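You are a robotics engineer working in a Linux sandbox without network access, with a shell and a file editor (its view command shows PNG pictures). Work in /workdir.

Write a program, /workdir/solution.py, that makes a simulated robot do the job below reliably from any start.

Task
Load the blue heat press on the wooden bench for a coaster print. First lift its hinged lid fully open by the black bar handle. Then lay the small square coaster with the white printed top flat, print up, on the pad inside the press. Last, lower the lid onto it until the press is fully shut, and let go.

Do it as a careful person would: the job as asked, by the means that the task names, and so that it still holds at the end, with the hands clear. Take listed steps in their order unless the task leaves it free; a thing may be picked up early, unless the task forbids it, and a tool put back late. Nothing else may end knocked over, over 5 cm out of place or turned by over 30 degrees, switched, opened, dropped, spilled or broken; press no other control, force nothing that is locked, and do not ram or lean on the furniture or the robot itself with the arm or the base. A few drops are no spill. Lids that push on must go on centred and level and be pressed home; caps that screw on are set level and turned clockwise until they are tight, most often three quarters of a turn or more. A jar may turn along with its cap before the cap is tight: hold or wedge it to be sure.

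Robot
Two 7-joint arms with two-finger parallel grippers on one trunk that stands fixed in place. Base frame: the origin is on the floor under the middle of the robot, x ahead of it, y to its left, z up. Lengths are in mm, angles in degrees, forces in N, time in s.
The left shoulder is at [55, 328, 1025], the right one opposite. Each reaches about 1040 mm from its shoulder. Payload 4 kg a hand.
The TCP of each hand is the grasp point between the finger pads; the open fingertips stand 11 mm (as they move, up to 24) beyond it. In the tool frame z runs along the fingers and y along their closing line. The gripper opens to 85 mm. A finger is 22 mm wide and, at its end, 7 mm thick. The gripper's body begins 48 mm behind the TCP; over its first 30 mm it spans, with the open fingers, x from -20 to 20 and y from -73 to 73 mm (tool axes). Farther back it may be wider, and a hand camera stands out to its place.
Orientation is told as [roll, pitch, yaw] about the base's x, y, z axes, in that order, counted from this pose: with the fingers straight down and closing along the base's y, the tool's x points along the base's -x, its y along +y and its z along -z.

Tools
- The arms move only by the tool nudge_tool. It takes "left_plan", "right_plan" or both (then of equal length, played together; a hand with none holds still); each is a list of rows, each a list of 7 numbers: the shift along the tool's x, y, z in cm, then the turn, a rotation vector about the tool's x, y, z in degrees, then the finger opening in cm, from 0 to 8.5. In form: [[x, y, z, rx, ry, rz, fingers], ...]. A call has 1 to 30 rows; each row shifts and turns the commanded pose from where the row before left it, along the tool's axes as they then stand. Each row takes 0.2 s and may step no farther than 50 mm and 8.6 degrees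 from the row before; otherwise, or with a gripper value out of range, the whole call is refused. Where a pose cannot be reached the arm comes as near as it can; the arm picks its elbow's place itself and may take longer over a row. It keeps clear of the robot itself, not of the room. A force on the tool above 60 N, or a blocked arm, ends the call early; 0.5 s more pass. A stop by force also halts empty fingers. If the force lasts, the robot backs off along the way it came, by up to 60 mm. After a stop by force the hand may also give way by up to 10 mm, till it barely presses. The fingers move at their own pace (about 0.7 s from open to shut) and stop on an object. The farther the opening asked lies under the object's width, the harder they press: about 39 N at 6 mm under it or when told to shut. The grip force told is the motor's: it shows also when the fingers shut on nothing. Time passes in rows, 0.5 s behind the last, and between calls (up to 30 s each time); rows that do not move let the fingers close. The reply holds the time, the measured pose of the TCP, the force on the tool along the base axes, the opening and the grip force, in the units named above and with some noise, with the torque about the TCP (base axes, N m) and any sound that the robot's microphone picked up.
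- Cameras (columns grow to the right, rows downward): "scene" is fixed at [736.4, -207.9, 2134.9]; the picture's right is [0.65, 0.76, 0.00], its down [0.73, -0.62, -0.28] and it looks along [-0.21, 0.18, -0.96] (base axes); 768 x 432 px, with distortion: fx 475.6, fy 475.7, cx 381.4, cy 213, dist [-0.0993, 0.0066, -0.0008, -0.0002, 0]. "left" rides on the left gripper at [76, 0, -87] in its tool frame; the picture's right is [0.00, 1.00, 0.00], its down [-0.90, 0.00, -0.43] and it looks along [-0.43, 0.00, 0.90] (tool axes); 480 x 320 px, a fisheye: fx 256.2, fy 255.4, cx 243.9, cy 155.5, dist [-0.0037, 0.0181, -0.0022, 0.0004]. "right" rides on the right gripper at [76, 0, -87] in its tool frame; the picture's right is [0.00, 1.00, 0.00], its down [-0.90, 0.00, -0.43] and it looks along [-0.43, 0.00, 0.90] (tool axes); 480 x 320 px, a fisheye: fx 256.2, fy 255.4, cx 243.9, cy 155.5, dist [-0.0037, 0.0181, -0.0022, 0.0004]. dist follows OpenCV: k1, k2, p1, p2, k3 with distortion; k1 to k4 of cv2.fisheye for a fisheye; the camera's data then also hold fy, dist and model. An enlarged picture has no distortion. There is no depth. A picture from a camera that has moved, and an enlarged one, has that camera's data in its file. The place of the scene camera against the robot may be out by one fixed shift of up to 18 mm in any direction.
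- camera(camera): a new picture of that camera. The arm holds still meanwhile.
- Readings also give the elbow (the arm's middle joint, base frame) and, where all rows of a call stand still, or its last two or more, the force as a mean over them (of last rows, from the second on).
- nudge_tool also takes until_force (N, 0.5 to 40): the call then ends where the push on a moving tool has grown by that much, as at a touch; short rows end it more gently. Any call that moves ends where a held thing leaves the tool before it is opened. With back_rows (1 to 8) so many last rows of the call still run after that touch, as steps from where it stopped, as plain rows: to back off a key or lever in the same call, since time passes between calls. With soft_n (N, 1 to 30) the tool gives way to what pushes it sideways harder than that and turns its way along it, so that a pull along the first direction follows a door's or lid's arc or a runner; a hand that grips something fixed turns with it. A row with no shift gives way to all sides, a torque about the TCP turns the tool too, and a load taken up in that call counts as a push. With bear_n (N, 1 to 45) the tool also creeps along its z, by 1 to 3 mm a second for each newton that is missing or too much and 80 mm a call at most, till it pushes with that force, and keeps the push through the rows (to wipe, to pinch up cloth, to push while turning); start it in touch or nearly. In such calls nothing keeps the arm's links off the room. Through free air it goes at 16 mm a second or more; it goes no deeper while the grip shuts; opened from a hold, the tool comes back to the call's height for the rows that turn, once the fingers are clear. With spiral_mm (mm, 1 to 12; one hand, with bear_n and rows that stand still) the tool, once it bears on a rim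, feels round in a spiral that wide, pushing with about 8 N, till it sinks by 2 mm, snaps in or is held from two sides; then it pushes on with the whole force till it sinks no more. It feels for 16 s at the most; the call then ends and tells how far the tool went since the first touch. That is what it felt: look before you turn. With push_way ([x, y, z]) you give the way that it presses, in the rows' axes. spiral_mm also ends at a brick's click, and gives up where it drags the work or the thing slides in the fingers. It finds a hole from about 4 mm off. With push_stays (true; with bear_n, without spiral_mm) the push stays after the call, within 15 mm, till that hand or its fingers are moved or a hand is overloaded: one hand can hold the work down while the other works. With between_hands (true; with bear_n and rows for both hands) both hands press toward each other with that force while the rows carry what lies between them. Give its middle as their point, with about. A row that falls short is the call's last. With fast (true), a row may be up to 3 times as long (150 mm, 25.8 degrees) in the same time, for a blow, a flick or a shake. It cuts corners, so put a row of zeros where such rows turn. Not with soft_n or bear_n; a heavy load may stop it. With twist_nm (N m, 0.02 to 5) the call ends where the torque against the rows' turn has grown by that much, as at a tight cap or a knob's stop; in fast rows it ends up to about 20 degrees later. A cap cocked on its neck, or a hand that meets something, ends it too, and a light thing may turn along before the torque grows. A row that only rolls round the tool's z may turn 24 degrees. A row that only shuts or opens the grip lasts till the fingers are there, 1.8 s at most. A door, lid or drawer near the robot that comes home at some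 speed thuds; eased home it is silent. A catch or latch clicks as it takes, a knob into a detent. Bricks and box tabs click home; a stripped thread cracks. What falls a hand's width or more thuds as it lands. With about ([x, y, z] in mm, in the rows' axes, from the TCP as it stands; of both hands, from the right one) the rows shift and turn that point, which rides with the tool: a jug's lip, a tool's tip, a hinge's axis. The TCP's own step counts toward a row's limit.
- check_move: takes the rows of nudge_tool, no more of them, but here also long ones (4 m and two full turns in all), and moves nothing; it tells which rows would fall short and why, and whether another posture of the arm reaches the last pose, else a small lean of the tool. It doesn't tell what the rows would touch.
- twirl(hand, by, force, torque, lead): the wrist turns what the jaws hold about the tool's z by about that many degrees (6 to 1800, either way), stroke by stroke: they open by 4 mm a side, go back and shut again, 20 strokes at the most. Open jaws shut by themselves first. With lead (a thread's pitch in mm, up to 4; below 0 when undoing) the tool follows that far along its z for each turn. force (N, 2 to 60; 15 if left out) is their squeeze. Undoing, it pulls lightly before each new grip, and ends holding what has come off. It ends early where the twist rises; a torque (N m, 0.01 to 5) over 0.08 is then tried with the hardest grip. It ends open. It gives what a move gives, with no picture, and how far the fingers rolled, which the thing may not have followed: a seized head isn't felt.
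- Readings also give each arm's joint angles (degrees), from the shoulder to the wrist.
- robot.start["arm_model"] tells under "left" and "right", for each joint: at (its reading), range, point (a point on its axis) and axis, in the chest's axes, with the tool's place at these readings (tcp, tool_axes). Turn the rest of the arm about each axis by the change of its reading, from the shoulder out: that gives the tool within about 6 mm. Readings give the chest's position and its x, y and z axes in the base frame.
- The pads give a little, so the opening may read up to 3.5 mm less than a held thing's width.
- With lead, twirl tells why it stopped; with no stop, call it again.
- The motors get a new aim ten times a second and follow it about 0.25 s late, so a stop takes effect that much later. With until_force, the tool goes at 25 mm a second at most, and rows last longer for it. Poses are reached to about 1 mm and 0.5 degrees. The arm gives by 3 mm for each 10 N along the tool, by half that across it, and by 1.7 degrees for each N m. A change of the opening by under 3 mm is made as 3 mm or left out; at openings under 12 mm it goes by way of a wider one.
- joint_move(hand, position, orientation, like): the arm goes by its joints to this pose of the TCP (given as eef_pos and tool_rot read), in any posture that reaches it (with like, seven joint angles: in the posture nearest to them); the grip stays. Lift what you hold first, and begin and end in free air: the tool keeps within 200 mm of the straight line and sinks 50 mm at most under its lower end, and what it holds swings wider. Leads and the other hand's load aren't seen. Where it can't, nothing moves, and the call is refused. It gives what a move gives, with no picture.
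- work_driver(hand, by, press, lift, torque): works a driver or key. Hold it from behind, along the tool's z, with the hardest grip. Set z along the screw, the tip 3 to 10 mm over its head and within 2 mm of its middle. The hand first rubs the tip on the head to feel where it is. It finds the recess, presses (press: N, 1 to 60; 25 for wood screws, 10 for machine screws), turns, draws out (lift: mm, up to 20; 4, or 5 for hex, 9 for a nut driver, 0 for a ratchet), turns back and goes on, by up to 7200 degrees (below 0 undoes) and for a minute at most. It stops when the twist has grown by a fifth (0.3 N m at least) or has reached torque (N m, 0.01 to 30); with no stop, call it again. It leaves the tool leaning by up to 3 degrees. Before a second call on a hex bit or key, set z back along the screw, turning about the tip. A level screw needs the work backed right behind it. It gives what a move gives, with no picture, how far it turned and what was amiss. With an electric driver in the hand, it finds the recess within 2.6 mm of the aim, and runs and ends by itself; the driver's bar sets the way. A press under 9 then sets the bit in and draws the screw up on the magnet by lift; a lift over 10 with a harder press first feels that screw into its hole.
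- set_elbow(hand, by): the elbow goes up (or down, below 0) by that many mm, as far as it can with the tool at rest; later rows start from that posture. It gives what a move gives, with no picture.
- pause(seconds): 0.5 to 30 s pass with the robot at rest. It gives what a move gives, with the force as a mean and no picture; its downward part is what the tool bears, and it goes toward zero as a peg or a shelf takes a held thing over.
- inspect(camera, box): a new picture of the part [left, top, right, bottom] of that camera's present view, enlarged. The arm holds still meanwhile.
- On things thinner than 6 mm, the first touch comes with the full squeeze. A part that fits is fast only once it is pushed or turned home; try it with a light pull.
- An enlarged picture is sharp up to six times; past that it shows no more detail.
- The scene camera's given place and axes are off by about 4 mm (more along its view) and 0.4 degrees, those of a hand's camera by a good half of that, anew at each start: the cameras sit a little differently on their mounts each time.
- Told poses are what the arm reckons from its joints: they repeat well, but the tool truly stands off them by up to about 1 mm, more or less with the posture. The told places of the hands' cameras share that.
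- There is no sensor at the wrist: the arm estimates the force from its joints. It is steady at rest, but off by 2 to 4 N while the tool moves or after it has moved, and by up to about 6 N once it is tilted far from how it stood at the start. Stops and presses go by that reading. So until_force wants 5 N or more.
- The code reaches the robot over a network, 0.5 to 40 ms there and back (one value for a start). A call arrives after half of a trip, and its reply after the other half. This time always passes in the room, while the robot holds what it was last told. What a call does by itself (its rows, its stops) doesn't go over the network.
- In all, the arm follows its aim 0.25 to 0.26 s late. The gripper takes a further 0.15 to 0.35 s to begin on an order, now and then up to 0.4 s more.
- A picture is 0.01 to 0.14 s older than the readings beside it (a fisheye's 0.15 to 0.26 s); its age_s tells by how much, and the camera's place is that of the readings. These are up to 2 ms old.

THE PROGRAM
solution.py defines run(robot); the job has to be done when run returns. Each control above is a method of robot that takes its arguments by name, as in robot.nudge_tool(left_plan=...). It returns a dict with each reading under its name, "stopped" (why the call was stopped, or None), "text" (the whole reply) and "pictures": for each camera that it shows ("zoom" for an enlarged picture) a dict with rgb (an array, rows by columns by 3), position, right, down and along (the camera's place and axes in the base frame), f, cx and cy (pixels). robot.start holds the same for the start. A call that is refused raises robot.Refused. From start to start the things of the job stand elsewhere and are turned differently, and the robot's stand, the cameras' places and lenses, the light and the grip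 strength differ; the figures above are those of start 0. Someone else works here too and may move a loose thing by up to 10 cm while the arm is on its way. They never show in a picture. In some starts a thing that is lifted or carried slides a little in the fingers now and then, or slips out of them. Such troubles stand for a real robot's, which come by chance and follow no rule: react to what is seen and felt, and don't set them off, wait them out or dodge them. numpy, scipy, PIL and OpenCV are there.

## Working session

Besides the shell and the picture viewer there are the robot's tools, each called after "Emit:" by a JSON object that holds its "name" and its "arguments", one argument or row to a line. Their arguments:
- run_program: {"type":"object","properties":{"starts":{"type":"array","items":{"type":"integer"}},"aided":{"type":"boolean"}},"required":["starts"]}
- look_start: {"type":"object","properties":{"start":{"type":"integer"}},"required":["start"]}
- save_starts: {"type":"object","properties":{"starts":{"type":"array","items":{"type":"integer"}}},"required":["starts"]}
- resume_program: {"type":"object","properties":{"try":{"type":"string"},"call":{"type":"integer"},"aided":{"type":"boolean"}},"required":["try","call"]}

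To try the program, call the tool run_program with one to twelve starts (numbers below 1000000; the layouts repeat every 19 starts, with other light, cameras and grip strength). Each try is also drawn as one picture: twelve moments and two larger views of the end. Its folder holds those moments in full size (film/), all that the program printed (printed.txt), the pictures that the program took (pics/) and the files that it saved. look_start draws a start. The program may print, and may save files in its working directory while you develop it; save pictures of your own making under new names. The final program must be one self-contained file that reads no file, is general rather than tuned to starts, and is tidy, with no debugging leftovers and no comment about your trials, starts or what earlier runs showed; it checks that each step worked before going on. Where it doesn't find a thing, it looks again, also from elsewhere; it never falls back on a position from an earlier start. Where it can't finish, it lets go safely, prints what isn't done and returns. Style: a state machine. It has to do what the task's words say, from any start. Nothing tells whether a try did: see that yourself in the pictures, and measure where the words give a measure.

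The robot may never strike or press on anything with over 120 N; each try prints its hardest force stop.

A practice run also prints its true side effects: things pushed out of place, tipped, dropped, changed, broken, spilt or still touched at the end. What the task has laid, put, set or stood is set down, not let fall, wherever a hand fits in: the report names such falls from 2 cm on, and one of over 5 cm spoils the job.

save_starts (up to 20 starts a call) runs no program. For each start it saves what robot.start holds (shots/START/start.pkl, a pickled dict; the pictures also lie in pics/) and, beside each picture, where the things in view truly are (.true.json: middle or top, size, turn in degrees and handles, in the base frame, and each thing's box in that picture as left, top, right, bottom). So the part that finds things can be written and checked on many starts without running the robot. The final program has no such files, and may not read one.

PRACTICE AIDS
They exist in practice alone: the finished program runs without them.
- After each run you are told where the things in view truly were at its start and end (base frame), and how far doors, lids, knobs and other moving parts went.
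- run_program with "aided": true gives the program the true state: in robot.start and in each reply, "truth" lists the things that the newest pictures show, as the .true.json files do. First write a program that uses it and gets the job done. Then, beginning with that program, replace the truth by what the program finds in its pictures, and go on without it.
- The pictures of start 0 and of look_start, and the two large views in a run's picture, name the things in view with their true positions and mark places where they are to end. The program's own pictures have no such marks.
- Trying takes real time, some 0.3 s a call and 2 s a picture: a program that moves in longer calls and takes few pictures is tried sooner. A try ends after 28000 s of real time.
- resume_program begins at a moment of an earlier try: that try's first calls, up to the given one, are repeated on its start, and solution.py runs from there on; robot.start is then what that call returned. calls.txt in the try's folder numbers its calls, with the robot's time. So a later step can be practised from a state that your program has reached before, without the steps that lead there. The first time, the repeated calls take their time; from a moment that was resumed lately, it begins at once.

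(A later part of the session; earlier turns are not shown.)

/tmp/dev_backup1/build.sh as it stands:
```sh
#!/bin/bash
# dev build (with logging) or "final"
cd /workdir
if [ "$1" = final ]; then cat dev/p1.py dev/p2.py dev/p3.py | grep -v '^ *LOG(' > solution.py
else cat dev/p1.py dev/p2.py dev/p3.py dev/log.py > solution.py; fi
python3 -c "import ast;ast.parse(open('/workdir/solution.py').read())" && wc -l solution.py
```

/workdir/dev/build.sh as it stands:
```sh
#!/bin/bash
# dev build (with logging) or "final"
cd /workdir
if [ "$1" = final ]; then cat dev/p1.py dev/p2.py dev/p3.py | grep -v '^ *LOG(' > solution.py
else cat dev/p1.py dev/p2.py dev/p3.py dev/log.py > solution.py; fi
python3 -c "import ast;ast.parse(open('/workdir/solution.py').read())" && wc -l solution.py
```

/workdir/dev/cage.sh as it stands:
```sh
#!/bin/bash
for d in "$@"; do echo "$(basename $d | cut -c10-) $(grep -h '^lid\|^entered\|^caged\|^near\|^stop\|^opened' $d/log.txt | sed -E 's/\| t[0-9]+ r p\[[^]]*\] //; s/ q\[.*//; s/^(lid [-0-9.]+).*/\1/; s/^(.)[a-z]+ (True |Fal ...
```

Emit:
{"name": "run_program", "arguments": {
  "starts": [3003,3004,3005,3006,3007,3008,3009,3022,3023,3024]
}}

```text
start 3003: the program ran to its end; ended at 197 s after 108 calls; force stops 0; side effects: none; picture: runs/037_start3003/film.png
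truly, at the start (base frame, mm): heat press lid middle [662.0, -200.0, 1024.0], turned to -0.0 degrees (shut 0.0, open 60.0); wood coaster middle [634.0, 240.0, 902.0], turned -172.0 degrees; steel tumbler middle [510.0, 450.0, 965.0], turned 0.0 degrees; heat press power switch middle [453.0, -80.0, 948.0], turned to -20.0 degrees (shut -20.0, open 20.0); heat press middle [700.0, -200.0, 975.0], turned -90.0 degrees; tumbler press power switch middle [713.0, 495.0, 959.0], turned to -20.0 degrees (shut -20.0, open 20.0)
truly, at the end (base frame, mm): heat press lid middle [662.0, -200.0, 1025.0], turned to 0.1 degrees (shut 0.0, open 60.0); wood coaster middle [650.0, -198.0, 994.0], turned 138.0 degrees; heat press pad top [650.0, -200.0, 992.0], turned -90.0 degrees; heat press power switch middle [453.0, -80.0, 948.0], turned to -20.0 degrees (shut -20.0, open 20.0); steel tumbler middle [510.0, 450.0, 965.0], turned 0.0 degrees; heat press middle [700.0, -200.0, 975.0], turned -90.0 degrees
truly, parts that move: heat press lid turns from 0 (shut) to 60 (open) degrees: -0 at the start, -0 to 60 on the way, 0.1 at the end; heat press power switch turns from -20 (shut) to 20 (open) degrees: -20 at the start, -20 to -20 on the way, -20 at the end; tumbler press power switch turns from -20 (shut) to 20 (open) degrees: -20 at the start, -20 to -20 on the way, -20 at the end; resin cabinet top drawer slides from 0 (shut) to 380 (open) mm: 0 at the start, 0 to 0 on the way, 0 at the end
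Done: the coaster lies on the pad and the press is shut.
get_ready locate_press measure_hinge open_lid check_pad survey inspect slide inspect pinch carry lay withdraw check_pad centre check_pad shut_lid

start 3004: the program ran to its end; ended at 187 s after 105 calls; force stops 0; side effects: none; picture: runs/037_start3004/film.png
truly, at the start (base frame, mm): heat press lid middle [662.0, -250.0, 1024.0], turned to -0.0 degrees (shut 0.0, open 60.0); wood coaster middle [637.0, 282.0, 902.0], turned 22.0 degrees; steel tumbler middle [510.0, 400.0, 965.0], turned 0.0 degrees; heat press power switch middle [453.0, -130.0, 948.0], turned to -20.0 degrees (shut -20.0, open 20.0); heat press middle [700.0, -250.0, 975.0], turned -90.0 degrees; tumbler press power switch middle [713.0, 445.0, 959.0], turned to -20.0 degrees (shut -20.0, open 20.0); steel tumbler middle [510.0, 700.0, 965.0], turned 0.0 degrees
truly, at the end (base frame, mm): heat press lid middle [662.0, -250.0, 1025.0], turned to 0.1 degrees (shut 0.0, open 60.0); wood coaster middle [651.0, -250.0, 994.0], turned -5.0 degrees; heat press pad top [650.0, -250.0, 992.0], turned -90.0 degrees; heat press power switch middle [453.0, -130.0, 948.0], turned to -20.0 degrees (shut -20.0, open 20.0); steel tumbler middle [510.0, 400.0, 965.0], turned 0.0 degrees; heat press middle [700.0, -250.0, 975.0], turned -90.0 degrees
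truly, parts that move: heat press lid turns from 0 (shut) to 60 (open) degrees: -0 at the start, -0 to 60 on the way, 0.1 at the end; heat press power switch turns from -20 (shut) to 20 (open) degrees: -20 at the start, -20 to -20 on the way, -20 at the end; tumbler press power switch turns from -20 (shut) to 20 (open) degrees: -20 at the start, -20 to -20 on the way, -20 at the end; tumbler press clamp turns from 0 (shut) to 100 (open) degrees: 100 at the start, 100 to 100 on the way, 100 at the end; resin cabinet top drawer slides from 0 (shut) to 380 (open) mm: 0 at the start, 0 to 0 on the way, 0 at the end
Done: the coaster lies on the pad and the press is shut.
get_ready locate_press measure_hinge open_lid check_pad survey inspect slide inspect pinch carry lay withdraw check_pad centre check_pad shut_lid

start 3005: the program ran to its end; ended at 190 s after 111 calls; force stops 0; side effects: none; picture: runs/037_start3005/film.png
truly, at the start (base frame, mm): heat press lid middle [662.0, -250.0, 1024.0], turned to -0.0 degrees (shut 0.0, open 60.0); wood coaster middle [595.0, 55.0, 902.0], turned -95.0 degrees; steel tumbler middle [510.0, 400.0, 965.0], turned 0.0 degrees; heat press power switch middle [453.0, -130.0, 948.0], turned to -20.0 degrees (shut -20.0, open 20.0); heat press middle [700.0, -250.0, 975.0], turned -90.0 degrees; tumbler press power switch middle [713.0, 445.0, 959.0], turned to -20.0 degrees (shut -20.0, open 20.0); steel tumbler middle [510.0, 700.0, 965.0], turned 0.0 degrees
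truly, at the end (base frame, mm): heat press lid middle [662.0, -250.0, 1025.0], turned to 0.1 degrees (shut 0.0, open 60.0); wood coaster middle [649.0, -254.0, 994.0], turned -132.0 degrees; heat press pad top [650.0, -250.0, 992.0], turned -90.0 degrees; steel tumbler middle [510.0, 400.0, 965.0], turned 0.0 degrees; heat press power switch middle [453.0, -130.0, 948.0], turned to -20.0 degrees (shut -20.0, open 20.0); heat press middle [700.0, -250.0, 975.0], turned -90.0 degrees
truly, parts that move: heat press lid turns from 0 (shut) to 60 (open) degrees: -0 at the start, -0 to 60 on the way, 0.1 at the end; heat press power switch turns from -20 (shut) to 20 (open) degrees: -20 at the start, -20 to -20 on the way, -20 at the end; tumbler press power switch turns from -20 (shut) to 20 (open) degrees: -20 at the start, -20 to -20 on the way, -20 at the end; resin cabinet top drawer slides from 0 (shut) to 380 (open) mm: 0 at the start, 0 to 0 on the way, 0 at the end
Done: the coaster lies on the pad and the press is shut.
get_ready locate_press measure_hinge open_lid check_pad survey inspect slide inspect pinch carry lay withdraw check_pad centre check_pad shut_lid

start 3006: the program ran to its end; ended at 196 s after 108 calls; force stops 0; side effects: none; picture: runs/037_start3006/film.png
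truly, at the start (base frame, mm): heat press lid middle [612.0, -250.0, 1024.0], turned to -0.0 degrees (shut 0.0, open 60.0); wood coaster middle [487.0, 34.0, 902.0], turned 81.0 degrees; steel tumbler middle [460.0, 400.0, 965.0], turned 0.0 degrees; heat press power switch middle [403.0, -130.0, 948.0], turned to -20.0 degrees (shut -20.0, open 20.0); heat press middle [650.0, -250.0, 975.0], turned -90.0 degrees; tumbler press power switch middle [663.0, 445.0, 959.0], turned to -20.0 degrees (shut -20.0, open 20.0); steel tumbler middle [460.0, 700.0, 965.0], turned 0.0 degrees; tumbler press middle [740.0, 532.0, 975.0], turned -90.0 degrees
truly, at the end (base frame, mm): heat press lid middle [612.0, -250.0, 1025.0], turned to 0.1 degrees (shut 0.0, open 60.0); wood coaster middle [600.0, -251.0, 994.0], turned 49.0 degrees; heat press pad top [600.0, -250.0, 992.0], turned -90.0 degrees; steel tumbler middle [460.0, 400.0, 965.0], turned 0.0 degrees; heat press power switch middle [403.0, -130.0, 948.0], turned to -20.0 degrees (shut -20.0, open 20.0); heat press middle [650.0, -250.0, 975.0], turned -90.0 degrees; tumbler press power switch middle [663.0, 445.0, 959.0], turned to -20.0 degrees (shut -20.0, open 20.0)
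truly, parts that move: heat press lid turns from 0 (shut) to 60 (open) degrees: -0 at the start, -0 to 60 on the way, 0.1 at the end; heat press power switch turns from -20 (shut) to 20 (open) degrees: -20 at the start, -20 to -20 on the way, -20 at the end; tumbler press power switch turns from -20 (shut) to 20 (open) degrees: -20 at the start, -20 to -20 on the way, -20 at the end; resin cabinet top drawer slides from 0 (shut) to 380 (open) mm: 0 at the start, 0 to 0 on the way, 0 at the end
Done: the coaster lies on the pad and the press is shut.
get_ready locate_press measure_hinge open_lid check_pad survey inspect slide inspect pinch carry lay withdraw check_pad centre check_pad shut_lid

start 3007: the program ran to its end; ended at 182 s after 108 calls; force stops 0; side effects: none; picture: runs/037_start3007/film.png
truly, at the start (base frame, mm): heat press lid middle [612.0, -200.0, 1024.0], turned to -0.0 degrees (shut 0.0, open 60.0); wood coaster middle [452.0, 250.0, 902.0], turned -65.0 degrees; steel tumbler middle [460.0, 450.0, 965.0], turned 0.0 degrees; heat press power switch middle [403.0, -80.0, 948.0], turned to -20.0 degrees (shut -20.0, open 20.0); heat press middle [650.0, -200.0, 975.0], turned -90.0 degrees; tumbler press power switch middle [663.0, 495.0, 959.0], turned to -20.0 degrees (shut -20.0, open 20.0)
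truly, at the end (base frame, mm): heat press lid middle [612.0, -200.0, 1025.0], turned to 0.1 degrees (shut 0.0, open 60.0); wood coaster middle [600.0, -200.0, 994.0], turned -102.0 degrees; heat press pad top [600.0, -200.0, 992.0], turned -90.0 degrees; steel tumbler middle [460.0, 450.0, 965.0], turned 0.0 degrees; heat press power switch middle [403.0, -80.0, 948.0], turned to -20.0 degrees (shut -20.0, open 20.0); heat press middle [650.0, -200.0, 975.0], turned -90.0 degrees
truly, parts that move: heat press lid turns from 0 (shut) to 60 (open) degrees: -0 at the start, -0 to 60 on the way, 0.1 at the end; heat press power switch turns from -20 (shut) to 20 (open) degrees: -20 at the start, -20 to -20 on the way, -20 at the end; tumbler press power switch turns from -20 (shut) to 20 (open) degrees: -20 at the start, -20 to -20 on the way, -20 at the end; resin cabinet top drawer slides from 0 (shut) to 380 (open) mm: 0 at the start, 0 to 0 on the way, 0 at the end
Done: the coaster lies on the pad and the press is shut.
get_ready locate_press measure_hinge open_lid check_pad survey inspect slide inspect pinch carry lay withdraw check_pad centre check_pad shut_lid

start 3008: the program ran to its end; ended at 185 s after 105 calls; force stops 0; side effects: none; picture: runs/037_start3008/film.png
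truly, at the start (base frame, mm): heat press lid middle [712.0, -200.0, 1024.0], turned to -0.0 degrees (shut 0.0, open 60.0); wood coaster middle [507.0, 88.0, 902.0], turned 155.0 degrees; steel tumbler middle [560.0, 450.0, 965.0], turned 0.0 degrees; heat press power switch middle [503.0, -80.0, 948.0], turned to -20.0 degrees (shut -20.0, open 20.0); heat press middle [750.0, -200.0, 975.0], turned -90.0 degrees
truly, at the end (base frame, mm): heat press lid middle [712.0, -200.0, 1025.0], turned to 0.1 degrees (shut 0.0, open 60.0); wood coaster middle [698.0, -201.0, 994.0], turned 134.0 degrees; heat press pad top [700.0, -200.0, 992.0], turned -90.0 degrees; heat press power switch middle [503.0, -80.0, 948.0], turned to -20.0 degrees (shut -20.0, open 20.0); steel tumbler middle [560.0, 450.0, 965.0], turned 0.0 degrees; heat press middle [750.0, -200.0, 975.0], turned -90.0 degrees
truly, parts that move: heat press lid turns from 0 (shut) to 60 (open) degrees: -0 at the start, -0 to 60 on the way, 0.1 at the end; heat press power switch turns from -20 (shut) to 20 (open) degrees: -20 at the start, -20 to -20 on the way, -20 at the end; tumbler press power switch turns from -20 (shut) to 20 (open) degrees: -20 at the start, -20 to -20 on the way, -20 at the end; blank cabinet left door turns from 0 (shut) to 100 (open) degrees: 0 at the start, 0 to 0 on the way, 0 at the end
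Done: the coaster lies on the pad and the press is shut.
get_ready locate_press measure_hinge open_lid check_pad survey inspect slide inspect pinch carry lay withdraw check_pad centre check_pad shut_lid

start 3009: the program ran to its end; ended at 208 s after 119 calls; force stops 0; side effects: none; picture: runs/037_start3009/film.png
truly, at the start (base frame, mm): heat press lid middle [662.0, -200.0, 1024.0], turned to -0.0 degrees (shut 0.0, open 60.0); wood coaster middle [598.0, 71.0, 902.0], turned -61.0 degrees; steel tumbler middle [510.0, 450.0, 965.0], turned 0.0 degrees; heat press power switch middle [453.0, -80.0, 948.0], turned to -20.0 degrees (shut -20.0, open 20.0); heat press middle [700.0, -200.0, 975.0], turned -90.0 degrees; tumbler press power switch middle [713.0, 495.0, 959.0], turned to -20.0 degrees (shut -20.0, open 20.0)
truly, at the end (base frame, mm): heat press lid middle [662.0, -200.0, 1025.0], turned to 0.1 degrees (shut 0.0, open 60.0); wood coaster middle [647.0, -199.0, 994.0], turned -93.0 degrees; heat press pad top [650.0, -200.0, 992.0], turned -90.0 degrees; heat press power switch middle [453.0, -80.0, 948.0], turned to -20.0 degrees (shut -20.0, open 20.0); steel tumbler middle [510.0, 450.0, 965.0], turned 0.0 degrees; heat press middle [700.0, -200.0, 975.0], turned -90.0 degrees
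truly, parts that move: heat press lid turns from 0 (shut) to 60 (open) degrees: -0 at the start, -0 to 60 on the way, 0.1 at the end; heat press power switch turns from -20 (shut) to 20 (open) degrees: -20 at the start, -20 to -20 on the way, -20 at the end; tumbler press power switch turns from -20 (shut) to 20 (open) degrees: -20 at the start, -20 to -20 on the way, -20 at the end; resin cabinet top drawer slides from 0 (shut) to 380 (open) mm: 0 at the start, 0 to 0 on the way, 0 at the end
Done: the coaster lies on the pad and the press is shut.
get_ready locate_press measure_hinge open_lid check_pad survey inspect slide inspect slide inspect pinch carry lay withdraw check_pad centre check_pad shut_lid

start 3022: the program ran to its end; ended at 206 s after 116 calls; force stops 0; side effects: none; picture: runs/037_start3022/film.png
truly, at the start (base frame, mm): heat press lid middle [662.0, -200.0, 1024.0], turned to -0.0 degrees (shut 0.0, open 60.0); wood coaster middle [634.0, 240.0, 902.0], turned -172.0 degrees; steel tumbler middle [510.0, 450.0, 965.0], turned 0.0 degrees; heat press power switch middle [453.0, -80.0, 948.0], turned to -20.0 degrees (shut -20.0, open 20.0); heat press middle [700.0, -200.0, 975.0], turned -90.0 degrees; tumbler press power switch middle [713.0, 495.0, 959.0], turned to -20.0 degrees (shut -20.0, open 20.0)
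truly, at the end (base frame, mm): heat press lid middle [662.0, -200.0, 1025.0], turned to 0.1 degrees (shut 0.0, open 60.0); wood coaster middle [650.0, -199.0, 994.0], turned 163.0 degrees; heat press pad top [650.0, -200.0, 992.0], turned -90.0 degrees; heat press power switch middle [453.0, -80.0, 948.0], turned to -20.0 degrees (shut -20.0, open 20.0); steel tumbler middle [510.0, 450.0, 965.0], turned 0.0 degrees; heat press middle [700.0, -200.0, 975.0], turned -90.0 degrees
truly, parts that move: heat press lid turns from 0 (shut) to 60 (open) degrees: -0 at the start, -0 to 60 on the way, 0.1 at the end; heat press power switch turns from -20 (shut) to 20 (open) degrees: -20 at the start, -20 to -20 on the way, -20 at the end; tumbler press power switch turns from -20 (shut) to 20 (open) degrees: -20 at the start, -20 to -20 on the way, -20 at the end; resin cabinet top drawer slides from 0 (shut) to 380 (open) mm: 0 at the start, 0 to 0 on the way, 0 at the end
Done: the coaster lies on the pad and the press is shut.
get_ready locate_press measure_hinge open_lid check_pad survey inspect slide inspect pinch carry lay withdraw check_pad centre check_pad centre check_pad shut_lid

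start 3023: the program ran to its end; ended at 187 s after 108 calls; force stops 0; side effects: none; picture: runs/037_start3023/film.png
truly, at the start (base frame, mm): heat press lid middle [662.0, -250.0, 1024.0], turned to -0.0 degrees (shut 0.0, open 60.0); wood coaster middle [637.0, 282.0, 902.0], turned 22.0 degrees; steel tumbler middle [510.0, 400.0, 965.0], turned 0.0 degrees; heat press power switch middle [453.0, -130.0, 948.0], turned to -20.0 degrees (shut -20.0, open 20.0); heat press middle [700.0, -250.0, 975.0], turned -90.0 degrees; tumbler press power switch middle [713.0, 445.0, 959.0], turned to -20.0 degrees (shut -20.0, open 20.0); steel tumbler middle [510.0, 700.0, 965.0], turned 0.0 degrees
truly, at the end (base frame, mm): heat press lid middle [662.0, -250.0, 1025.0], turned to 0.1 degrees (shut 0.0, open 60.0); wood coaster middle [650.0, -248.0, 994.0], turned -24.0 degrees; heat press pad top [650.0, -250.0, 992.0], turned -90.0 degrees; steel tumbler middle [510.0, 400.0, 965.0], turned 0.0 degrees; heat press power switch middle [453.0, -130.0, 948.0], turned to -20.0 degrees (shut -20.0, open 20.0); heat press middle [700.0, -250.0, 975.0], turned -90.0 degrees
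truly, parts that move: heat press lid turns from 0 (shut) to 60 (open) degrees: -0 at the start, -0 to 60 on the way, 0.1 at the end; heat press power switch turns from -20 (shut) to 20 (open) degrees: -20 at the start, -20 to -20 on the way, -20 at the end; tumbler press power switch turns from -20 (shut) to 20 (open) degrees: -20 at the start, -20 to -20 on the way, -20 at the end; tumbler press clamp turns from 0 (shut) to 100 (open) degrees: 100 at the start, 100 to 100 on the way, 100 at the end; resin cabinet top drawer slides from 0 (shut) to 380 (open) mm: 0 at the start, 0 to 0 on the way, 0 at the end
Done: the coaster lies on the pad and the press is shut.
get_ready locate_press measure_hinge open_lid check_pad survey inspect slide inspect pinch carry lay withdraw check_pad centre check_pad shut_lid

start 3024: the program ran to its end; ended at 189 s after 108 calls; force stops 0; side effects: none; picture: runs/037_start3024/film.png
truly, at the start (base frame, mm): heat press lid middle [662.0, -250.0, 1024.0], turned to -0.0 degrees (shut 0.0, open 60.0); wood coaster middle [595.0, 55.0, 902.0], turned -95.0 degrees; steel tumbler middle [510.0, 400.0, 965.0], turned 0.0 degrees; heat press power switch middle [453.0, -130.0, 948.0], turned to -20.0 degrees (shut -20.0, open 20.0); heat press middle [700.0, -250.0, 975.0], turned -90.0 degrees; tumbler press power switch middle [713.0, 445.0, 959.0], turned to -20.0 degrees (shut -20.0, open 20.0); steel tumbler middle [510.0, 700.0, 965.0], turned 0.0 degrees
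truly, at the end (base frame, mm): heat press lid middle [662.0, -250.0, 1025.0], turned to 0.1 degrees (shut 0.0, open 60.0); wood coaster middle [650.0, -255.0, 994.0], turned -133.0 degrees; heat press pad top [650.0, -250.0, 992.0], turned -90.0 degrees; steel tumbler middle [510.0, 400.0, 965.0], turned 0.0 degrees; heat press power switch middle [453.0, -130.0, 948.0], turned to -20.0 degrees (shut -20.0, open 20.0); heat press middle [700.0, -250.0, 975.0], turned -90.0 degrees
truly, parts that move: heat press lid turns from 0 (shut) to 60 (open) degrees: -0 at the start, -0 to 60 on the way, 0.1 at the end; heat press power switch turns from -20 (shut) to 20 (open) degrees: -20 at the start, -20 to -20 on the way, -20 at the end; tumbler press power switch turns from -20 (shut) to 20 (open) degrees: -20 at the start, -20 to -20 on the way, -20 at the end; resin cabinet top drawer slides from 0 (shut) to 380 (open) mm: 0 at the start, 0 to 0 on the way, 0 at the end
Done: the coaster lies on the pad and the press is shut.
get_ready locate_press measure_hinge open_lid check_pad survey inspect slide inspect pinch carry lay withdraw check_pad centre check_pad shut_lid
```

```bash
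cd /workdir; dev/cage.sh runs/037*; sed -n '/^centre/,/^shut_lid/p' runs/037_start3022/log.txt | cut -c1-130 | grep -v '!'; grep -h 'REFUSED\|SHORT' runs/037*/log.txt | cut -c1-130
```

```text
3003 lid 0.06 e[-1 -1 1] 82 c[-5 0 -1] 63 n[-7 0 -3] 63 s[-3 1 -1] 63 o[0 0 0] 82 lid 60.26 lid 60 e[-2 -2 1] 82 c[-6 -2 0] 63 n[-1 -1 0] 63 s[-1 -1 2] 63 o[0 -1 1] 82 lid 0.14 
3004 lid 0.07 e[0 -2 1] 82 c[-4 -1 -2] 64 n[-7 -1 -2] 64 s[-4 0 -3] 64 o[1 0 0] 82 lid 60.33 lid 60.33 e[0 -2 1] 82 c[-1 -1 -1] 63 n[-1 0 -1] 63 s[2 0 1] 63 o[2 1 0] 82 lid 0.14 
3005 lid 0.11 e[0 -3 0] 82 c[0 -2 1] 63 n[-5 -3 -3] 64 s[-3 -2 -2] 63 o[-1 -2 0] 82 lid 60 lid 60.25 e[0 -2 -1] 82 c[1 -1 2] 63 n[0 -1 -1] 63 s[1 -3 2] 63 o[0 -2 0] 82 lid 0.15 
3006 lid 0.06 e[-1 3 2] 82 c[-4 2 1] 63 n[-6 1 -2] 64 s[-3 1 -1] 63 o[2 1 2] 82 lid 60.29 lid 60.27 e[0 1 3] 82 c[1 1 2] 63 n[1 2 2] 63 s[1 2 4] 63 o[0 2 0] 82 lid 0.17 
3007 lid 0.19 e[-2 4 -4] 82 c[-3 5 -5] 63 n[-6 4 -6] 64 s[-5 5 -5] 64 o[0 5 -3] 82 lid 60.37 lid 60.42 e[0 4 -5] 82 c[1 4 -1] 63 n[-2 4 -8] 63 s[0 5 -3] 63 o[0 6 -4] 82 lid 0.28 
3008 lid 0.05 e[1 -3 -1] 82 c[0 -3 -1] 63 n[-5 -4 -4] 64 s[-2 -3 -4] 63 o[1 -3 -1] 82 lid 60.18 lid 60.22 e[0 -4 2] 82 c[-2 -4 -1] 63 n[-1 -3 -4] 63 s[0 -2 1] 63 o[1 -3 -1] 82 lid 0.17 
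3009 lid 0 e[-1 0 0] 82 c[-2 -1 -2] 63 n[-4 1 -4] 63 s[-2 1 -5] 63 o[2 1 -2] 82 lid 60.19 lid 60 e[1 1 0] 82 c[-2 2 -3] 63 n[-1 1 1] 63 s[1 0 3] 63 o[0 2 -1] 82 lid 0.15 
3022 lid -0.02 e[-3 -2 1] 82 c[-3 -4 -4] 63 n[-6 -2 -3] 63 s[-5 -3 -3] 63 o[-3 0 -2] 82 lid 60.34 lid 60.32 e[-1 -2 -1] 82 c[-4 -1 0] 63 n[-3 -4 -3] 63 s[-2 -3 2] 63 o[1 1 1] 82 lid 0.08 
3023 lid 0.04 e[-3 -1 1] 82 c[-3 -2 0] 63 n[-9 -2 -2] 63 s[-4 -2 -2] 63 o[-2 0 0] 82 lid 60.29 lid 60.26 e[-1 -1 1] 82 c[-2 -1 1] 63 n[-1 -2 1] 62 s[-1 -2 1] 63 o[-1 -2 1] 82 lid 0 
3024 lid -0.01 e[2 2 2] 82 c[0 2 0] 63 n[-5 3 -4] 63 s[-2 3 -2] 63 o[3 2 1] 82 lid 60.21 lid 60.21 e[1 3 1] 82 c[-1 4 2] 63 n[2 2 3] 63 s[3 2 5] 63 o[2 2 1] 82 lid 0.15 
centre | t143 r p[430 -182 1251] F[-2 -2 -2] w85.1 q[-33 -15 -48 86 0 70 -18] 
touch 991.9 | t151 r p[640 -84 1018] F[0 -1 5] w0.0 q[0 36 -53 88 65 56 -73] 
coaster None | t152 r p[640 -84 1018] F[0 -1 5] w0.0 q[0 36 -53 88 65 56 -73] 
check_pad | t156 r p[576 -84 1115] F[0 -1 0] w0.0 q[-4 25 -60 85 54 65 -66] 
pad [701.4 -202.6 898.5 0.0] | t159 r p[430 -180 1253] F[-1 -2 0] w85.1 q[-34 -15 -49 85 -1 71 -17] 
on pad [615.8 -143.9 995.5 74.6] | t159 r p[430 -180 1253] F[-1 -2 0] w85.1 q[-34 -15 -49 85 -1 71 -17] 
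centre | t159 r p[430 -180 1253] F[-1 -2 0] w85.1 q[-34 -15 -49 85 -1 71 -17] 
touch 996.6 | t166 r p[611 -157 1023] F[-2 -2 6] w0.0 q[-10 26 -50 98 58 45 -67] 
coaster [613.7 -143.4 995.5 74.7] | t167 r p[611 -157 1023] F[-2 -2 6] w0.0 q[-10 26 -50 98 58 45 -67] 
coaster [652.8 -200.0 995.5 73.4] | t170 r p[650 -215 1022] F[-3 2 5] w0.0 q[-19 29 -51 95 55 42 -56] 
check_pad | t174 r p[586 -216 1121] F[0 -2 -1] w0.0 q[-30 17 -63 93 40 52 -45] 
pad [700.9 -202.7 898.5 -0.1] | t177 r p[431 -182 1252] F[0 0 1] w85.1 q[-39 -16 -50 86 -5 71 -14] 
on pad [655.9 -200.8 995.5 -16.8] | t177 r p[431 -182 1252] F[0 0 1] w85.1 q[-39 -16 -50 86 -5 71 -14] 
shut_lid | t177 r p[431 -182 1252] F[0 0 1] w85.1 q[-39 -16 -50 86 -5 71 -14] 
SHORT [0.3 3.4 3.2] [-0.3 -0.3 0.0] | t162 r p[638 -210 1023] F[1 2 6] w0.0 q[-22 31 -59 97 61 46 -62] 
SHORT [3.0 -1.2 3.2] [0.4 -0.6 0.1] | t80 l p[505 273 929] F[3 2 6] w0.0 q[-5 24 -17 101 9 52 -46] 
SHORT [4.7 -0.8 3.0] [0.5 -0.7 0.2] | t83 l p[432 271 929] F[4 1 9] w0.0 q[-6 15 -18 114 7 47 -47] 
SHORT [3.0 -2.0 3.0] [0.2 -0.5 -0.0] | t85 l p[430 245 930] F[0 -2 5] w0.0 q[-20 16 -37 116 12 43 -24] 
SHORT [2.6 -3.1 2.8] [0.2 -0.3 0.0] | t86 l p[385 282 929] F[0 -3 9] w0.0 q[-25 16 -40 117 13 52 -22] 
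SHORT [2.9 -2.1 3.1] [0.1 -0.3 -0.0] | t101 l p[442 240 932] F[1 -3 6] w0.0 q[-31 12 -46 126 13 24 21] 
SHORT [3.2 -2.5 3.0] [0.1 -0.3 -0.0] | t104 l p[422 253 931] F[2 -3 9] w0.0 q[-39 10 -51 130 8 23 28] 
SHORT [1.1 -2.9 3.3] [0.3 -0.4 -0.0] | t81 l p[506 165 930] F[1 -3 8] w0.0 q[-3 27 -32 99 18 50 -36] 
```

```bash
cd /workdir; dev/build.sh final; cp solution.py dev/final_backup.py; awk 'length>120{print FNR": "length}' solution.py; grep -n 'LOG\|open(\|truth\|__import__\|TRACE' solution.py; grep -n '^import\|^from' solution.py; grep -n '#' solution.py | grep -v -- '-----' | cut -c1-140; python3 -c "
import importlib.util as u; s=u.spec_from_file_location('s','solution.py'); m=u.module_from_spec(s); s.loader.exec_module(m); print(m.run)"; rm -rf __pycache__
```

```text
1013 solution.py
7:import cv2
8:import numpy as np
9:from scipy.optimize import minimize
10:from scipy.spatial.transform import Rotation
16:# The press in its own frame: on the bench under its middle, x toward its hinge.
27:# The coaster in its own frame: in the middle of its top.
32:# Tints: weights on the logarithms of red, green and blue, so a colour cast drops out of a contrast.
143:# An outline stacks points on a thing's borders, their outward normals and their tints, one or a choice of several.
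488:# The shut hand as balls in the tool frame: middle and radius of knuckles, body and camera.
558:# The fingers cage the bar at a slant, beside its middle, so the knuckles stay off the rising lid.
561:# The way in to the bar, as (short of it, above it): the lower knuckle has to pass over the lid's edge.
565:# Places of the right hand in the press's frame.
569:# Places of the left hand from which it looks over the bench, in the press's frame.
572:# The coaster is pinched with its middle INSET inside the bench's edge and LEAD ahead of the fingertips.
<function run at 0x7efd768a8cc0>
```

Emit:
{"name": "run_program", "arguments": {
  "starts": [51234,60871,73002,88419,104777,230561,345678,412009,577315,690124,801456,954321]
}}

```text
start 51234: the program ran to its end; ended at 194 s after 108 calls; force stops 0; side effects: none; picture: runs/038_start51234/film.png
truly, at the start (base frame, mm): heat press lid middle [712.0, -200.0, 1024.0], turned to -0.0 degrees (shut 0.0, open 60.0); wood coaster middle [684.0, 334.0, 902.0], turned 154.0 degrees; steel tumbler middle [560.0, 450.0, 965.0], turned 0.0 degrees; heat press power switch middle [503.0, -80.0, 948.0], turned to -20.0 degrees (shut -20.0, open 20.0); heat press middle [750.0, -200.0, 975.0], turned -90.0 degrees
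truly, at the end (base frame, mm): heat press lid middle [712.0, -200.0, 1025.0], turned to 0.1 degrees (shut 0.0, open 60.0); wood coaster middle [701.0, -199.0, 994.0], turned 133.0 degrees; heat press pad top [700.0, -200.0, 992.0], turned -90.0 degrees; heat press power switch middle [503.0, -80.0, 948.0], turned to -20.0 degrees (shut -20.0, open 20.0); steel tumbler middle [560.0, 450.0, 965.0], turned 0.0 degrees; heat press middle [750.0, -200.0, 975.0], turned -90.0 degrees
truly, parts that move: heat press lid turns from 0 (shut) to 60 (open) degrees: -0 at the start, -0 to 60 on the way, 0.1 at the end; heat press power switch turns from -20 (shut) to 20 (open) degrees: -20 at the start, -20 to -20 on the way, -20 at the end; tumbler press power switch turns from -20 (shut) to 20 (open) degrees: -20 at the start, -20 to -20 on the way, -20 at the end; tumbler press clamp turns from 0 (shut) to 100 (open) degrees: 100 at the start, 100 to 100 on the way, 100 at the end; resin cabinet top drawer slides from 0 (shut) to 380 (open) mm: 0 at the start, 0 to 0 on the way, 0 at the end
Done: the coaster lies on the pad and the press is shut.

start 60871: the program ran to its end; ended at 226 s after 130 calls; force stops 0; side effects: none; picture: runs/038_start60871/film.png
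truly, at the start (base frame, mm): heat press lid middle [662.0, -150.0, 1024.0], turned to -0.0 degrees (shut 0.0, open 60.0); wood coaster middle [620.0, 376.0, 902.0], turned -44.0 degrees; steel tumbler middle [510.0, 500.0, 965.0], turned 0.0 degrees; heat press power switch middle [453.0, -30.0, 948.0], turned to -20.0 degrees (shut -20.0, open 20.0); heat press middle [700.0, -150.0, 975.0], turned -90.0 degrees; tumbler press power switch middle [713.0, 545.0, 959.0], turned to -20.0 degrees (shut -20.0, open 20.0)
truly, at the end (base frame, mm): heat press lid middle [662.0, -150.0, 1025.0], turned to 0.1 degrees (shut 0.0, open 60.0); wood coaster middle [653.0, -151.0, 994.0], turned -72.0 degrees; heat press pad top [650.0, -150.0, 992.0], turned -90.0 degrees; heat press power switch middle [453.0, -30.0, 948.0], turned to -20.0 degrees (shut -20.0, open 20.0); steel tumbler middle [510.0, 500.0, 965.0], turned 0.0 degrees; heat press middle [700.0, -150.0, 975.0], turned -90.0 degrees
truly, parts that move: heat press lid turns from 0 (shut) to 60 (open) degrees: -0 at the start, -0 to 60 on the way, 0.1 at the end; heat press power switch turns from -20 (shut) to 20 (open) degrees: -20 at the start, -20 to -20 on the way, -20 at the end; tumbler press power switch turns from -20 (shut) to 20 (open) degrees: -20 at the start, -20 to -20 on the way, -20 at the end; tumbler press clamp turns from 0 (shut) to 100 (open) degrees: 100 at the start, 100 to 100 on the way, 100 at the end; resin cabinet top drawer slides from 0 (shut) to 380 (open) mm: 0 at the start, 0 to 0 on the way, 0 at the end
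Done: the coaster lies on the pad and the press is shut.

start 73002: the program ran to its end; ended at 192 s after 108 calls; force stops 0; side effects: none; picture: runs/038_start73002/film.png
truly, at the start (base frame, mm): heat press lid middle [612.0, -250.0, 1024.0], turned to -0.0 degrees (shut 0.0, open 60.0); wood coaster middle [487.0, 34.0, 902.0], turned 81.0 degrees; steel tumbler middle [460.0, 400.0, 965.0], turned 0.0 degrees; heat press power switch middle [403.0, -130.0, 948.0], turned to -20.0 degrees (shut -20.0, open 20.0); heat press middle [650.0, -250.0, 975.0], turned -90.0 degrees; tumbler press power switch middle [663.0, 445.0, 959.0], turned to -20.0 degrees (shut -20.0, open 20.0); steel tumbler middle [460.0, 700.0, 965.0], turned 0.0 degrees; tumbler press middle [740.0, 532.0, 975.0], turned -90.0 degrees
truly, at the end (base frame, mm): heat press lid middle [612.0, -250.0, 1025.0], turned to 0.1 degrees (shut 0.0, open 60.0); wood coaster middle [602.0, -254.0, 994.0], turned 54.0 degrees; heat press pad top [600.0, -250.0, 992.0], turned -90.0 degrees; steel tumbler middle [460.0, 400.0, 965.0], turned 0.0 degrees; heat press power switch middle [403.0, -130.0, 948.0], turned to -20.0 degrees (shut -20.0, open 20.0); heat press middle [650.0, -250.0, 975.0], turned -90.0 degrees; tumbler press power switch middle [663.0, 445.0, 959.0], turned to -20.0 degrees (shut -20.0, open 20.0)
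truly, parts that move: heat press lid turns from 0 (shut) to 60 (open) degrees: -0 at the start, -0 to 60 on the way, 0.1 at the end; heat press power switch turns from -20 (shut) to 20 (open) degrees: -20 at the start, -20 to -20 on the way, -20 at the end; tumbler press power switch turns from -20 (shut) to 20 (open) degrees: -20 at the start, -20 to -20 on the way, -20 at the end; resin cabinet top drawer slides from 0 (shut) to 380 (open) mm: 0 at the start, 0 to 0 on the way, 0 at the end
Done: the coaster lies on the pad and the press is shut.

start 88419: the program ran to its end; ended at 212 s after 119 calls; force stops 0; side effects: none; picture: runs/038_start88419/film.png
truly, at the start (base frame, mm): heat press lid middle [662.0, -200.0, 1024.0], turned to -0.0 degrees (shut 0.0, open 60.0); wood coaster middle [614.0, 243.0, 902.0], turned -109.0 degrees; steel tumbler middle [510.0, 450.0, 965.0], turned 0.0 degrees; heat press power switch middle [453.0, -80.0, 948.0], turned to -20.0 degrees (shut -20.0, open 20.0); heat press middle [700.0, -200.0, 975.0], turned -90.0 degrees; tumbler press power switch middle [713.0, 495.0, 959.0], turned to -20.0 degrees (shut -20.0, open 20.0)
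truly, at the end (base frame, mm): heat press lid middle [662.0, -200.0, 1025.0], turned to 0.1 degrees (shut 0.0, open 60.0); wood coaster middle [649.0, -196.0, 994.0], turned -114.0 degrees; heat press pad top [650.0, -200.0, 992.0], turned -90.0 degrees; heat press power switch middle [453.0, -80.0, 948.0], turned to -20.0 degrees (shut -20.0, open 20.0); steel tumbler middle [510.0, 450.0, 965.0], turned 0.0 degrees; heat press middle [700.0, -200.0, 975.0], turned -90.0 degrees
truly, parts that move: heat press lid turns from 0 (shut) to 60 (open) degrees: -0 at the start, -0 to 60 on the way, 0.1 at the end; heat press power switch turns from -20 (shut) to 20 (open) degrees: -20 at the start, -20 to -20 on the way, -20 at the end; tumbler press power switch turns from -20 (shut) to 20 (open) degrees: -20 at the start, -20 to -20 on the way, -20 at the end; resin cabinet top drawer slides from 0 (shut) to 380 (open) mm: 0 at the start, 0 to 0 on the way, 0 at the end
Done: the coaster lies on the pad and the press is shut.

start 104777: the program ran to its end; ended at 194 s after 105 calls; force stops 0; side effects: none; picture: runs/038_start104777/film.png
truly, at the start (base frame, mm): heat press lid middle [712.0, -150.0, 1024.0], turned to -0.0 degrees (shut 0.0, open 60.0); wood coaster middle [574.0, 382.0, 902.0], turned 105.0 degrees; steel tumbler middle [560.0, 500.0, 965.0], turned 0.0 degrees; heat press power switch middle [503.0, -30.0, 948.0], turned to -20.0 degrees (shut -20.0, open 20.0)
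truly, at the end (base frame, mm): heat press lid middle [712.0, -150.0, 1025.0], turned to 0.1 degrees (shut 0.0, open 60.0); wood coaster middle [698.0, -145.0, 994.0], turned 92.0 degrees; heat press pad top [700.0, -150.0, 992.0], turned -90.0 degrees; heat press power switch middle [503.0, -30.0, 948.0], turned to -20.0 degrees (shut -20.0, open 20.0); steel tumbler middle [560.0, 500.0, 965.0], turned 0.0 degrees; heat press middle [750.0, -150.0, 975.0], turned -90.0 degrees
truly, parts that move: heat press lid turns from 0 (shut) to 60 (open) degrees: -0 at the start, -0 to 59.9 on the way, 0.1 at the end; heat press power switch turns from -20 (shut) to 20 (open) degrees: -20 at the start, -20 to -20 on the way, -20 at the end; tumbler press power switch turns from -20 (shut) to 20 (open) degrees: -20 at the start, -20 to -20 on the way, -20 at the end; tumbler press clamp turns from 0 (shut) to 100 (open) degrees: 100 at the start, 100 to 100 on the way, 100 at the end; resin cabinet top drawer slides from 0 (shut) to 380 (open) mm: 0 at the start, 0 to 0 on the way, 0 at the end
Done: the coaster lies on the pad and the press is shut.

start 230561: the program ran to its end; ended at 179 s after 102 calls; force stops 0; side effects: none; picture: runs/038_start230561/film.png
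truly, at the start (base frame, mm): heat press lid middle [712.0, -250.0, 1024.0], turned to -0.0 degrees (shut 0.0, open 60.0); wood coaster middle [506.0, 228.0, 902.0], turned 24.0 degrees; steel tumbler middle [560.0, 400.0, 965.0], turned 0.0 degrees; heat press power switch middle [503.0, -130.0, 948.0], turned to -20.0 degrees (shut -20.0, open 20.0); heat press middle [750.0, -250.0, 975.0], turned -90.0 degrees; tumbler press power switch middle [763.0, 445.0, 959.0], turned to -20.0 degrees (shut -20.0, open 20.0); steel tumbler middle [560.0, 700.0, 965.0], turned 0.0 degrees
truly, at the end (base frame, mm): heat press lid middle [712.0, -250.0, 1025.0], turned to 0.1 degrees (shut 0.0, open 60.0); wood coaster middle [699.0, -246.0, 994.0], turned -4.0 degrees; heat press pad top [700.0, -250.0, 992.0], turned -90.0 degrees; heat press power switch middle [503.0, -130.0, 948.0], turned to -20.0 degrees (shut -20.0, open 20.0); steel tumbler middle [560.0, 400.0, 965.0], turned 0.0 degrees; heat press middle [750.0, -250.0, 975.0], turned -90.0 degrees
truly, parts that move: heat press lid turns from 0 (shut) to 60 (open) degrees: -0 at the start, -0 to 60 on the way, 0.1 at the end; heat press power switch turns from -20 (shut) to 20 (open) degrees: -20 at the start, -20 to -20 on the way, -20 at the end; tumbler press power switch turns from -20 (shut) to 20 (open) degrees: -20 at the start, -20 to -20 on the way, -20 at the end; resin cabinet top drawer slides from 0 (shut) to 380 (open) mm: 0 at the start, 0 to 0 on the way, 0 at the end
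Done: the coaster lies on the pad and the press is shut.

start 345678: the program ran to its end; ended at 193 s after 108 calls; force stops 0; side effects: none; picture: runs/038_start345678/film.png
truly, at the start (base frame, mm): heat press lid middle [712.0, -150.0, 1024.0], turned to -0.0 degrees (shut 0.0, open 60.0); wood coaster middle [574.0, 382.0, 902.0], turned 105.0 degrees; steel tumbler middle [560.0, 500.0, 965.0], turned 0.0 degrees; heat press power switch middle [503.0, -30.0, 948.0], turned to -20.0 degrees (shut -20.0, open 20.0)
truly, at the end (base frame, mm): heat press lid middle [712.0, -150.0, 1025.0], turned to 0.1 degrees (shut 0.0, open 60.0); wood coaster middle [698.0, -152.0, 994.0], turned 72.0 degrees; heat press pad top [700.0, -150.0, 992.0], turned -90.0 degrees; heat press power switch middle [503.0, -30.0, 948.0], turned to -20.0 degrees (shut -20.0, open 20.0); steel tumbler middle [560.0, 500.0, 965.0], turned 0.0 degrees; heat press middle [750.0, -150.0, 975.0], turned -90.0 degrees
truly, parts that move: heat press lid turns from 0 (shut) to 60 (open) degrees: -0 at the start, -0 to 60 on the way, 0.1 at the end; heat press power switch turns from -20 (shut) to 20 (open) degrees: -20 at the start, -20 to -20 on the way, -20 at the end; tumbler press power switch turns from -20 (shut) to 20 (open) degrees: -20 at the start, -20 to -20 on the way, -20 at the end; tumbler press clamp turns from 0 (shut) to 100 (open) degrees: 100 at the start, 100 to 100 on the way, 100 at the end; resin cabinet top drawer slides from 0 (shut) to 380 (open) mm: 0 at the start, 0 to 0 on the way, 0 at the end
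Done: the coaster lies on the pad and the press is shut.

start 412009: the program ran to its end; ended at 205 s after 119 calls; force stops 0; side effects: none; picture: runs/038_start412009/film.png
truly, at the start (base frame, mm): heat press lid middle [612.0, -150.0, 1024.0], turned to -0.0 degrees (shut 0.0, open 60.0); wood coaster middle [422.0, 198.0, 902.0], turned -31.0 degrees; steel tumbler middle [460.0, 500.0, 965.0], turned 0.0 degrees; heat press power switch middle [403.0, -30.0, 948.0], turned to -20.0 degrees (shut -20.0, open 20.0); heat press middle [650.0, -150.0, 975.0], turned -90.0 degrees; tumbler press power switch middle [663.0, 545.0, 959.0], turned to -20.0 degrees (shut -20.0, open 20.0)
truly, at the end (base frame, mm): heat press lid middle [612.0, -150.0, 1025.0], turned to 0.1 degrees (shut 0.0, open 60.0); wood coaster middle [597.0, -151.0, 994.0], turned -41.0 degrees; heat press pad top [600.0, -150.0, 992.0], turned -90.0 degrees; heat press power switch middle [403.0, -30.0, 948.0], turned to -20.0 degrees (shut -20.0, open 20.0); steel tumbler middle [460.0, 500.0, 965.0], turned 0.0 degrees; heat press middle [650.0, -150.0, 975.0], turned -90.0 degrees
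truly, parts that move: heat press lid turns from 0 (shut) to 60 (open) degrees: -0 at the start, -0 to 60 on the way, 0.1 at the end; heat press power switch turns from -20 (shut) to 20 (open) degrees: -20 at the start, -20 to -20 on the way, -20 at the end; tumbler press power switch turns from -20 (shut) to 20 (open) degrees: -20 at the start, -20 to -20 on the way, -20 at the end; resin cabinet top drawer slides from 0 (shut) to 380 (open) mm: 0 at the start, 0 to 0 on the way, 0 at the end
Done: the coaster lies on the pad and the press is shut.

start 577315: the program ran to its end; ended at 328 s after 187 calls; force stops 0; side effects: none; picture: runs/038_start577315/film.png
truly, at the start (base frame, mm): heat press lid middle [712.0, -200.0, 1024.0], turned to -0.0 degrees (shut 0.0, open 60.0); wood coaster middle [541.0, 315.0, 902.0], turned 160.0 degrees; steel tumbler middle [560.0, 450.0, 965.0], turned 0.0 degrees; heat press power switch middle [503.0, -80.0, 948.0], turned to -20.0 degrees (shut -20.0, open 20.0); heat press middle [750.0, -200.0, 975.0], turned -90.0 degrees
truly, at the end (base frame, mm): heat press lid middle [712.0, -200.0, 1025.0], turned to 0.1 degrees (shut 0.0, open 60.0); wood coaster middle [702.0, -198.0, 994.0], turned 106.0 degrees; heat press pad top [700.0, -200.0, 992.0], turned -90.0 degrees; heat press power switch middle [503.0, -80.0, 948.0], turned to -20.0 degrees (shut -20.0, open 20.0); steel tumbler middle [560.0, 450.0, 965.0], turned 0.0 degrees; heat press middle [750.0, -200.0, 975.0], turned -90.0 degrees
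truly, parts that move: heat press lid turns from 0 (shut) to 60 (open) degrees: -0 at the start, -0 to 60 on the way, 0.1 at the end; heat press power switch turns from -20 (shut) to 20 (open) degrees: -20 at the start, -20 to -20 on the way, -20 at the end; tumbler press power switch turns from -20 (shut) to 20 (open) degrees: -20 at the start, -20 to -20 on the way, -20 at the end; resin cabinet top drawer slides from 0 (shut) to 380 (open) mm: 0 at the start, 0 to 0 on the way, 0 at the end; blank cabinet left door turns from 0 (shut) to 100 (open) degrees: 0 at the start, 0 to 0 on the way, 0 at the end
Done: the coaster lies on the pad and the press is shut.

start 690124: the program ran to its end; ended at 200 s after 116 calls; force stops 0; side effects: none; picture: runs/038_start690124/film.png
truly, at the start (base frame, mm): heat press lid middle [712.0, -200.0, 1024.0], turned to -0.0 degrees (shut 0.0, open 60.0); wood coaster middle [507.0, 88.0, 902.0], turned 155.0 degrees; steel tumbler middle [560.0, 450.0, 965.0], turned 0.0 degrees; heat press power switch middle [503.0, -80.0, 948.0], turned to -20.0 degrees (shut -20.0, open 20.0); heat press middle [750.0, -200.0, 975.0], turned -90.0 degrees
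truly, at the end (base frame, mm): heat press lid middle [712.0, -200.0, 1025.0], turned to 0.1 degrees (shut 0.0, open 60.0); wood coaster middle [699.0, -202.0, 994.0], turned 135.0 degrees; heat press pad top [700.0, -200.0, 992.0], turned -90.0 degrees; heat press power switch middle [503.0, -80.0, 948.0], turned to -20.0 degrees (shut -20.0, open 20.0); heat press middle [750.0, -200.0, 975.0], turned -90.0 degrees
truly, parts that move: heat press lid turns from 0 (shut) to 60 (open) degrees: -0 at the start, -0 to 60 on the way, 0.1 at the end; heat press power switch turns from -20 (shut) to 20 (open) degrees: -20 at the start, -20 to -20 on the way, -20 at the end; tumbler press power switch turns from -20 (shut) to 20 (open) degrees: -20 at the start, -20 to -20 on the way, -20 at the end; blank cabinet left door turns from 0 (shut) to 100 (open) degrees: 0 at the start, 0 to 0 on the way, 0 at the end
Done: the coaster lies on the pad and the press is shut.

start 801456: the program ran to its end; ended at 185 s after 108 calls; force stops 0; side effects: none; picture: runs/038_start801456/film.png
truly, at the start (base frame, mm): heat press lid middle [612.0, -200.0, 1024.0], turned to -0.0 degrees (shut 0.0, open 60.0); wood coaster middle [397.0, 302.0, 902.0], turned 12.0 degrees; steel tumbler middle [460.0, 450.0, 965.0], turned 0.0 degrees; heat press power switch middle [403.0, -80.0, 948.0], turned to -20.0 degrees (shut -20.0, open 20.0); heat press middle [650.0, -200.0, 975.0], turned -90.0 degrees; tumbler press power switch middle [663.0, 495.0, 959.0], turned to -20.0 degrees (shut -20.0, open 20.0)
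truly, at the end (base frame, mm): heat press lid middle [612.0, -200.0, 1025.0], turned to 0.1 degrees (shut 0.0, open 60.0); wood coaster middle [597.0, -197.0, 994.0], turned -30.0 degrees; heat press pad top [600.0, -200.0, 992.0], turned -90.0 degrees; steel tumbler middle [460.0, 450.0, 965.0], turned 0.0 degrees; heat press power switch middle [403.0, -80.0, 948.0], turned to -20.0 degrees (shut -20.0, open 20.0); heat press middle [650.0, -200.0, 975.0], turned -90.0 degrees
truly, parts that move: heat press lid turns from 0 (shut) to 60 (open) degrees: -0 at the start, -0 to 60 on the way, 0.1 at the end; heat press power switch turns from -20 (shut) to 20 (open) degrees: -20 at the start, -20 to -20 on the way, -20 at the end; tumbler press power switch turns from -20 (shut) to 20 (open) degrees: -20 at the start, -20 to -20 on the way, -20 at the end; resin cabinet top drawer slides from 0 (shut) to 380 (open) mm: 0 at the start, 0 to 0 on the way, 0 at the end
Done: the coaster lies on the pad and the press is shut.

start 954321: the program ran to its end; ended at 203 s after 113 calls; force stops 0; side effects: none; picture: runs/038_start954321/film.png
truly, at the start (base frame, mm): heat press lid middle [662.0, -200.0, 1024.0], turned to -0.0 degrees (shut 0.0, open 60.0); wood coaster middle [574.0, 291.0, 902.0], turned -20.0 degrees; steel tumbler middle [510.0, 450.0, 965.0], turned 0.0 degrees; heat press power switch middle [453.0, -80.0, 948.0], turned to -20.0 degrees (shut -20.0, open 20.0); heat press middle [700.0, -200.0, 975.0], turned -90.0 degrees; tumbler press power switch middle [713.0, 495.0, 959.0], turned to -20.0 degrees (shut -20.0, open 20.0)
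truly, at the end (base frame, mm): heat press lid middle [662.0, -200.0, 1025.0], turned to 0.1 degrees (shut 0.0, open 60.0); wood coaster middle [650.0, -196.0, 994.0], turned -38.0 degrees; heat press pad top [650.0, -200.0, 992.0], turned -90.0 degrees; heat press power switch middle [453.0, -80.0, 948.0], turned to -20.0 degrees (shut -20.0, open 20.0); steel tumbler middle [510.0, 450.0, 965.0], turned 0.0 degrees; heat press middle [700.0, -200.0, 975.0], turned -90.0 degrees
truly, parts that move: heat press lid turns from 0 (shut) to 60 (open) degrees: -0 at the start, -0 to 60 on the way, 0.1 at the end; heat press power switch turns from -20 (shut) to 20 (open) degrees: -20 at the start, -20 to -20 on the way, -20 at the end; tumbler press power switch turns from -20 (shut) to 20 (open) degrees: -20 at the start, -20 to -20 on the way, -20 at the end; tumbler press clamp turns from 0 (shut) to 100 (open) degrees: 100 at the start, 100 to 100 on the way, 100 at the end; resin cabinet top drawer slides from 0 (shut) to 380 (open) mm: 0 at the start, 0 to 0 on the way, 0 at the end
Done: the coaster lies on the pad and the press is shut.
```

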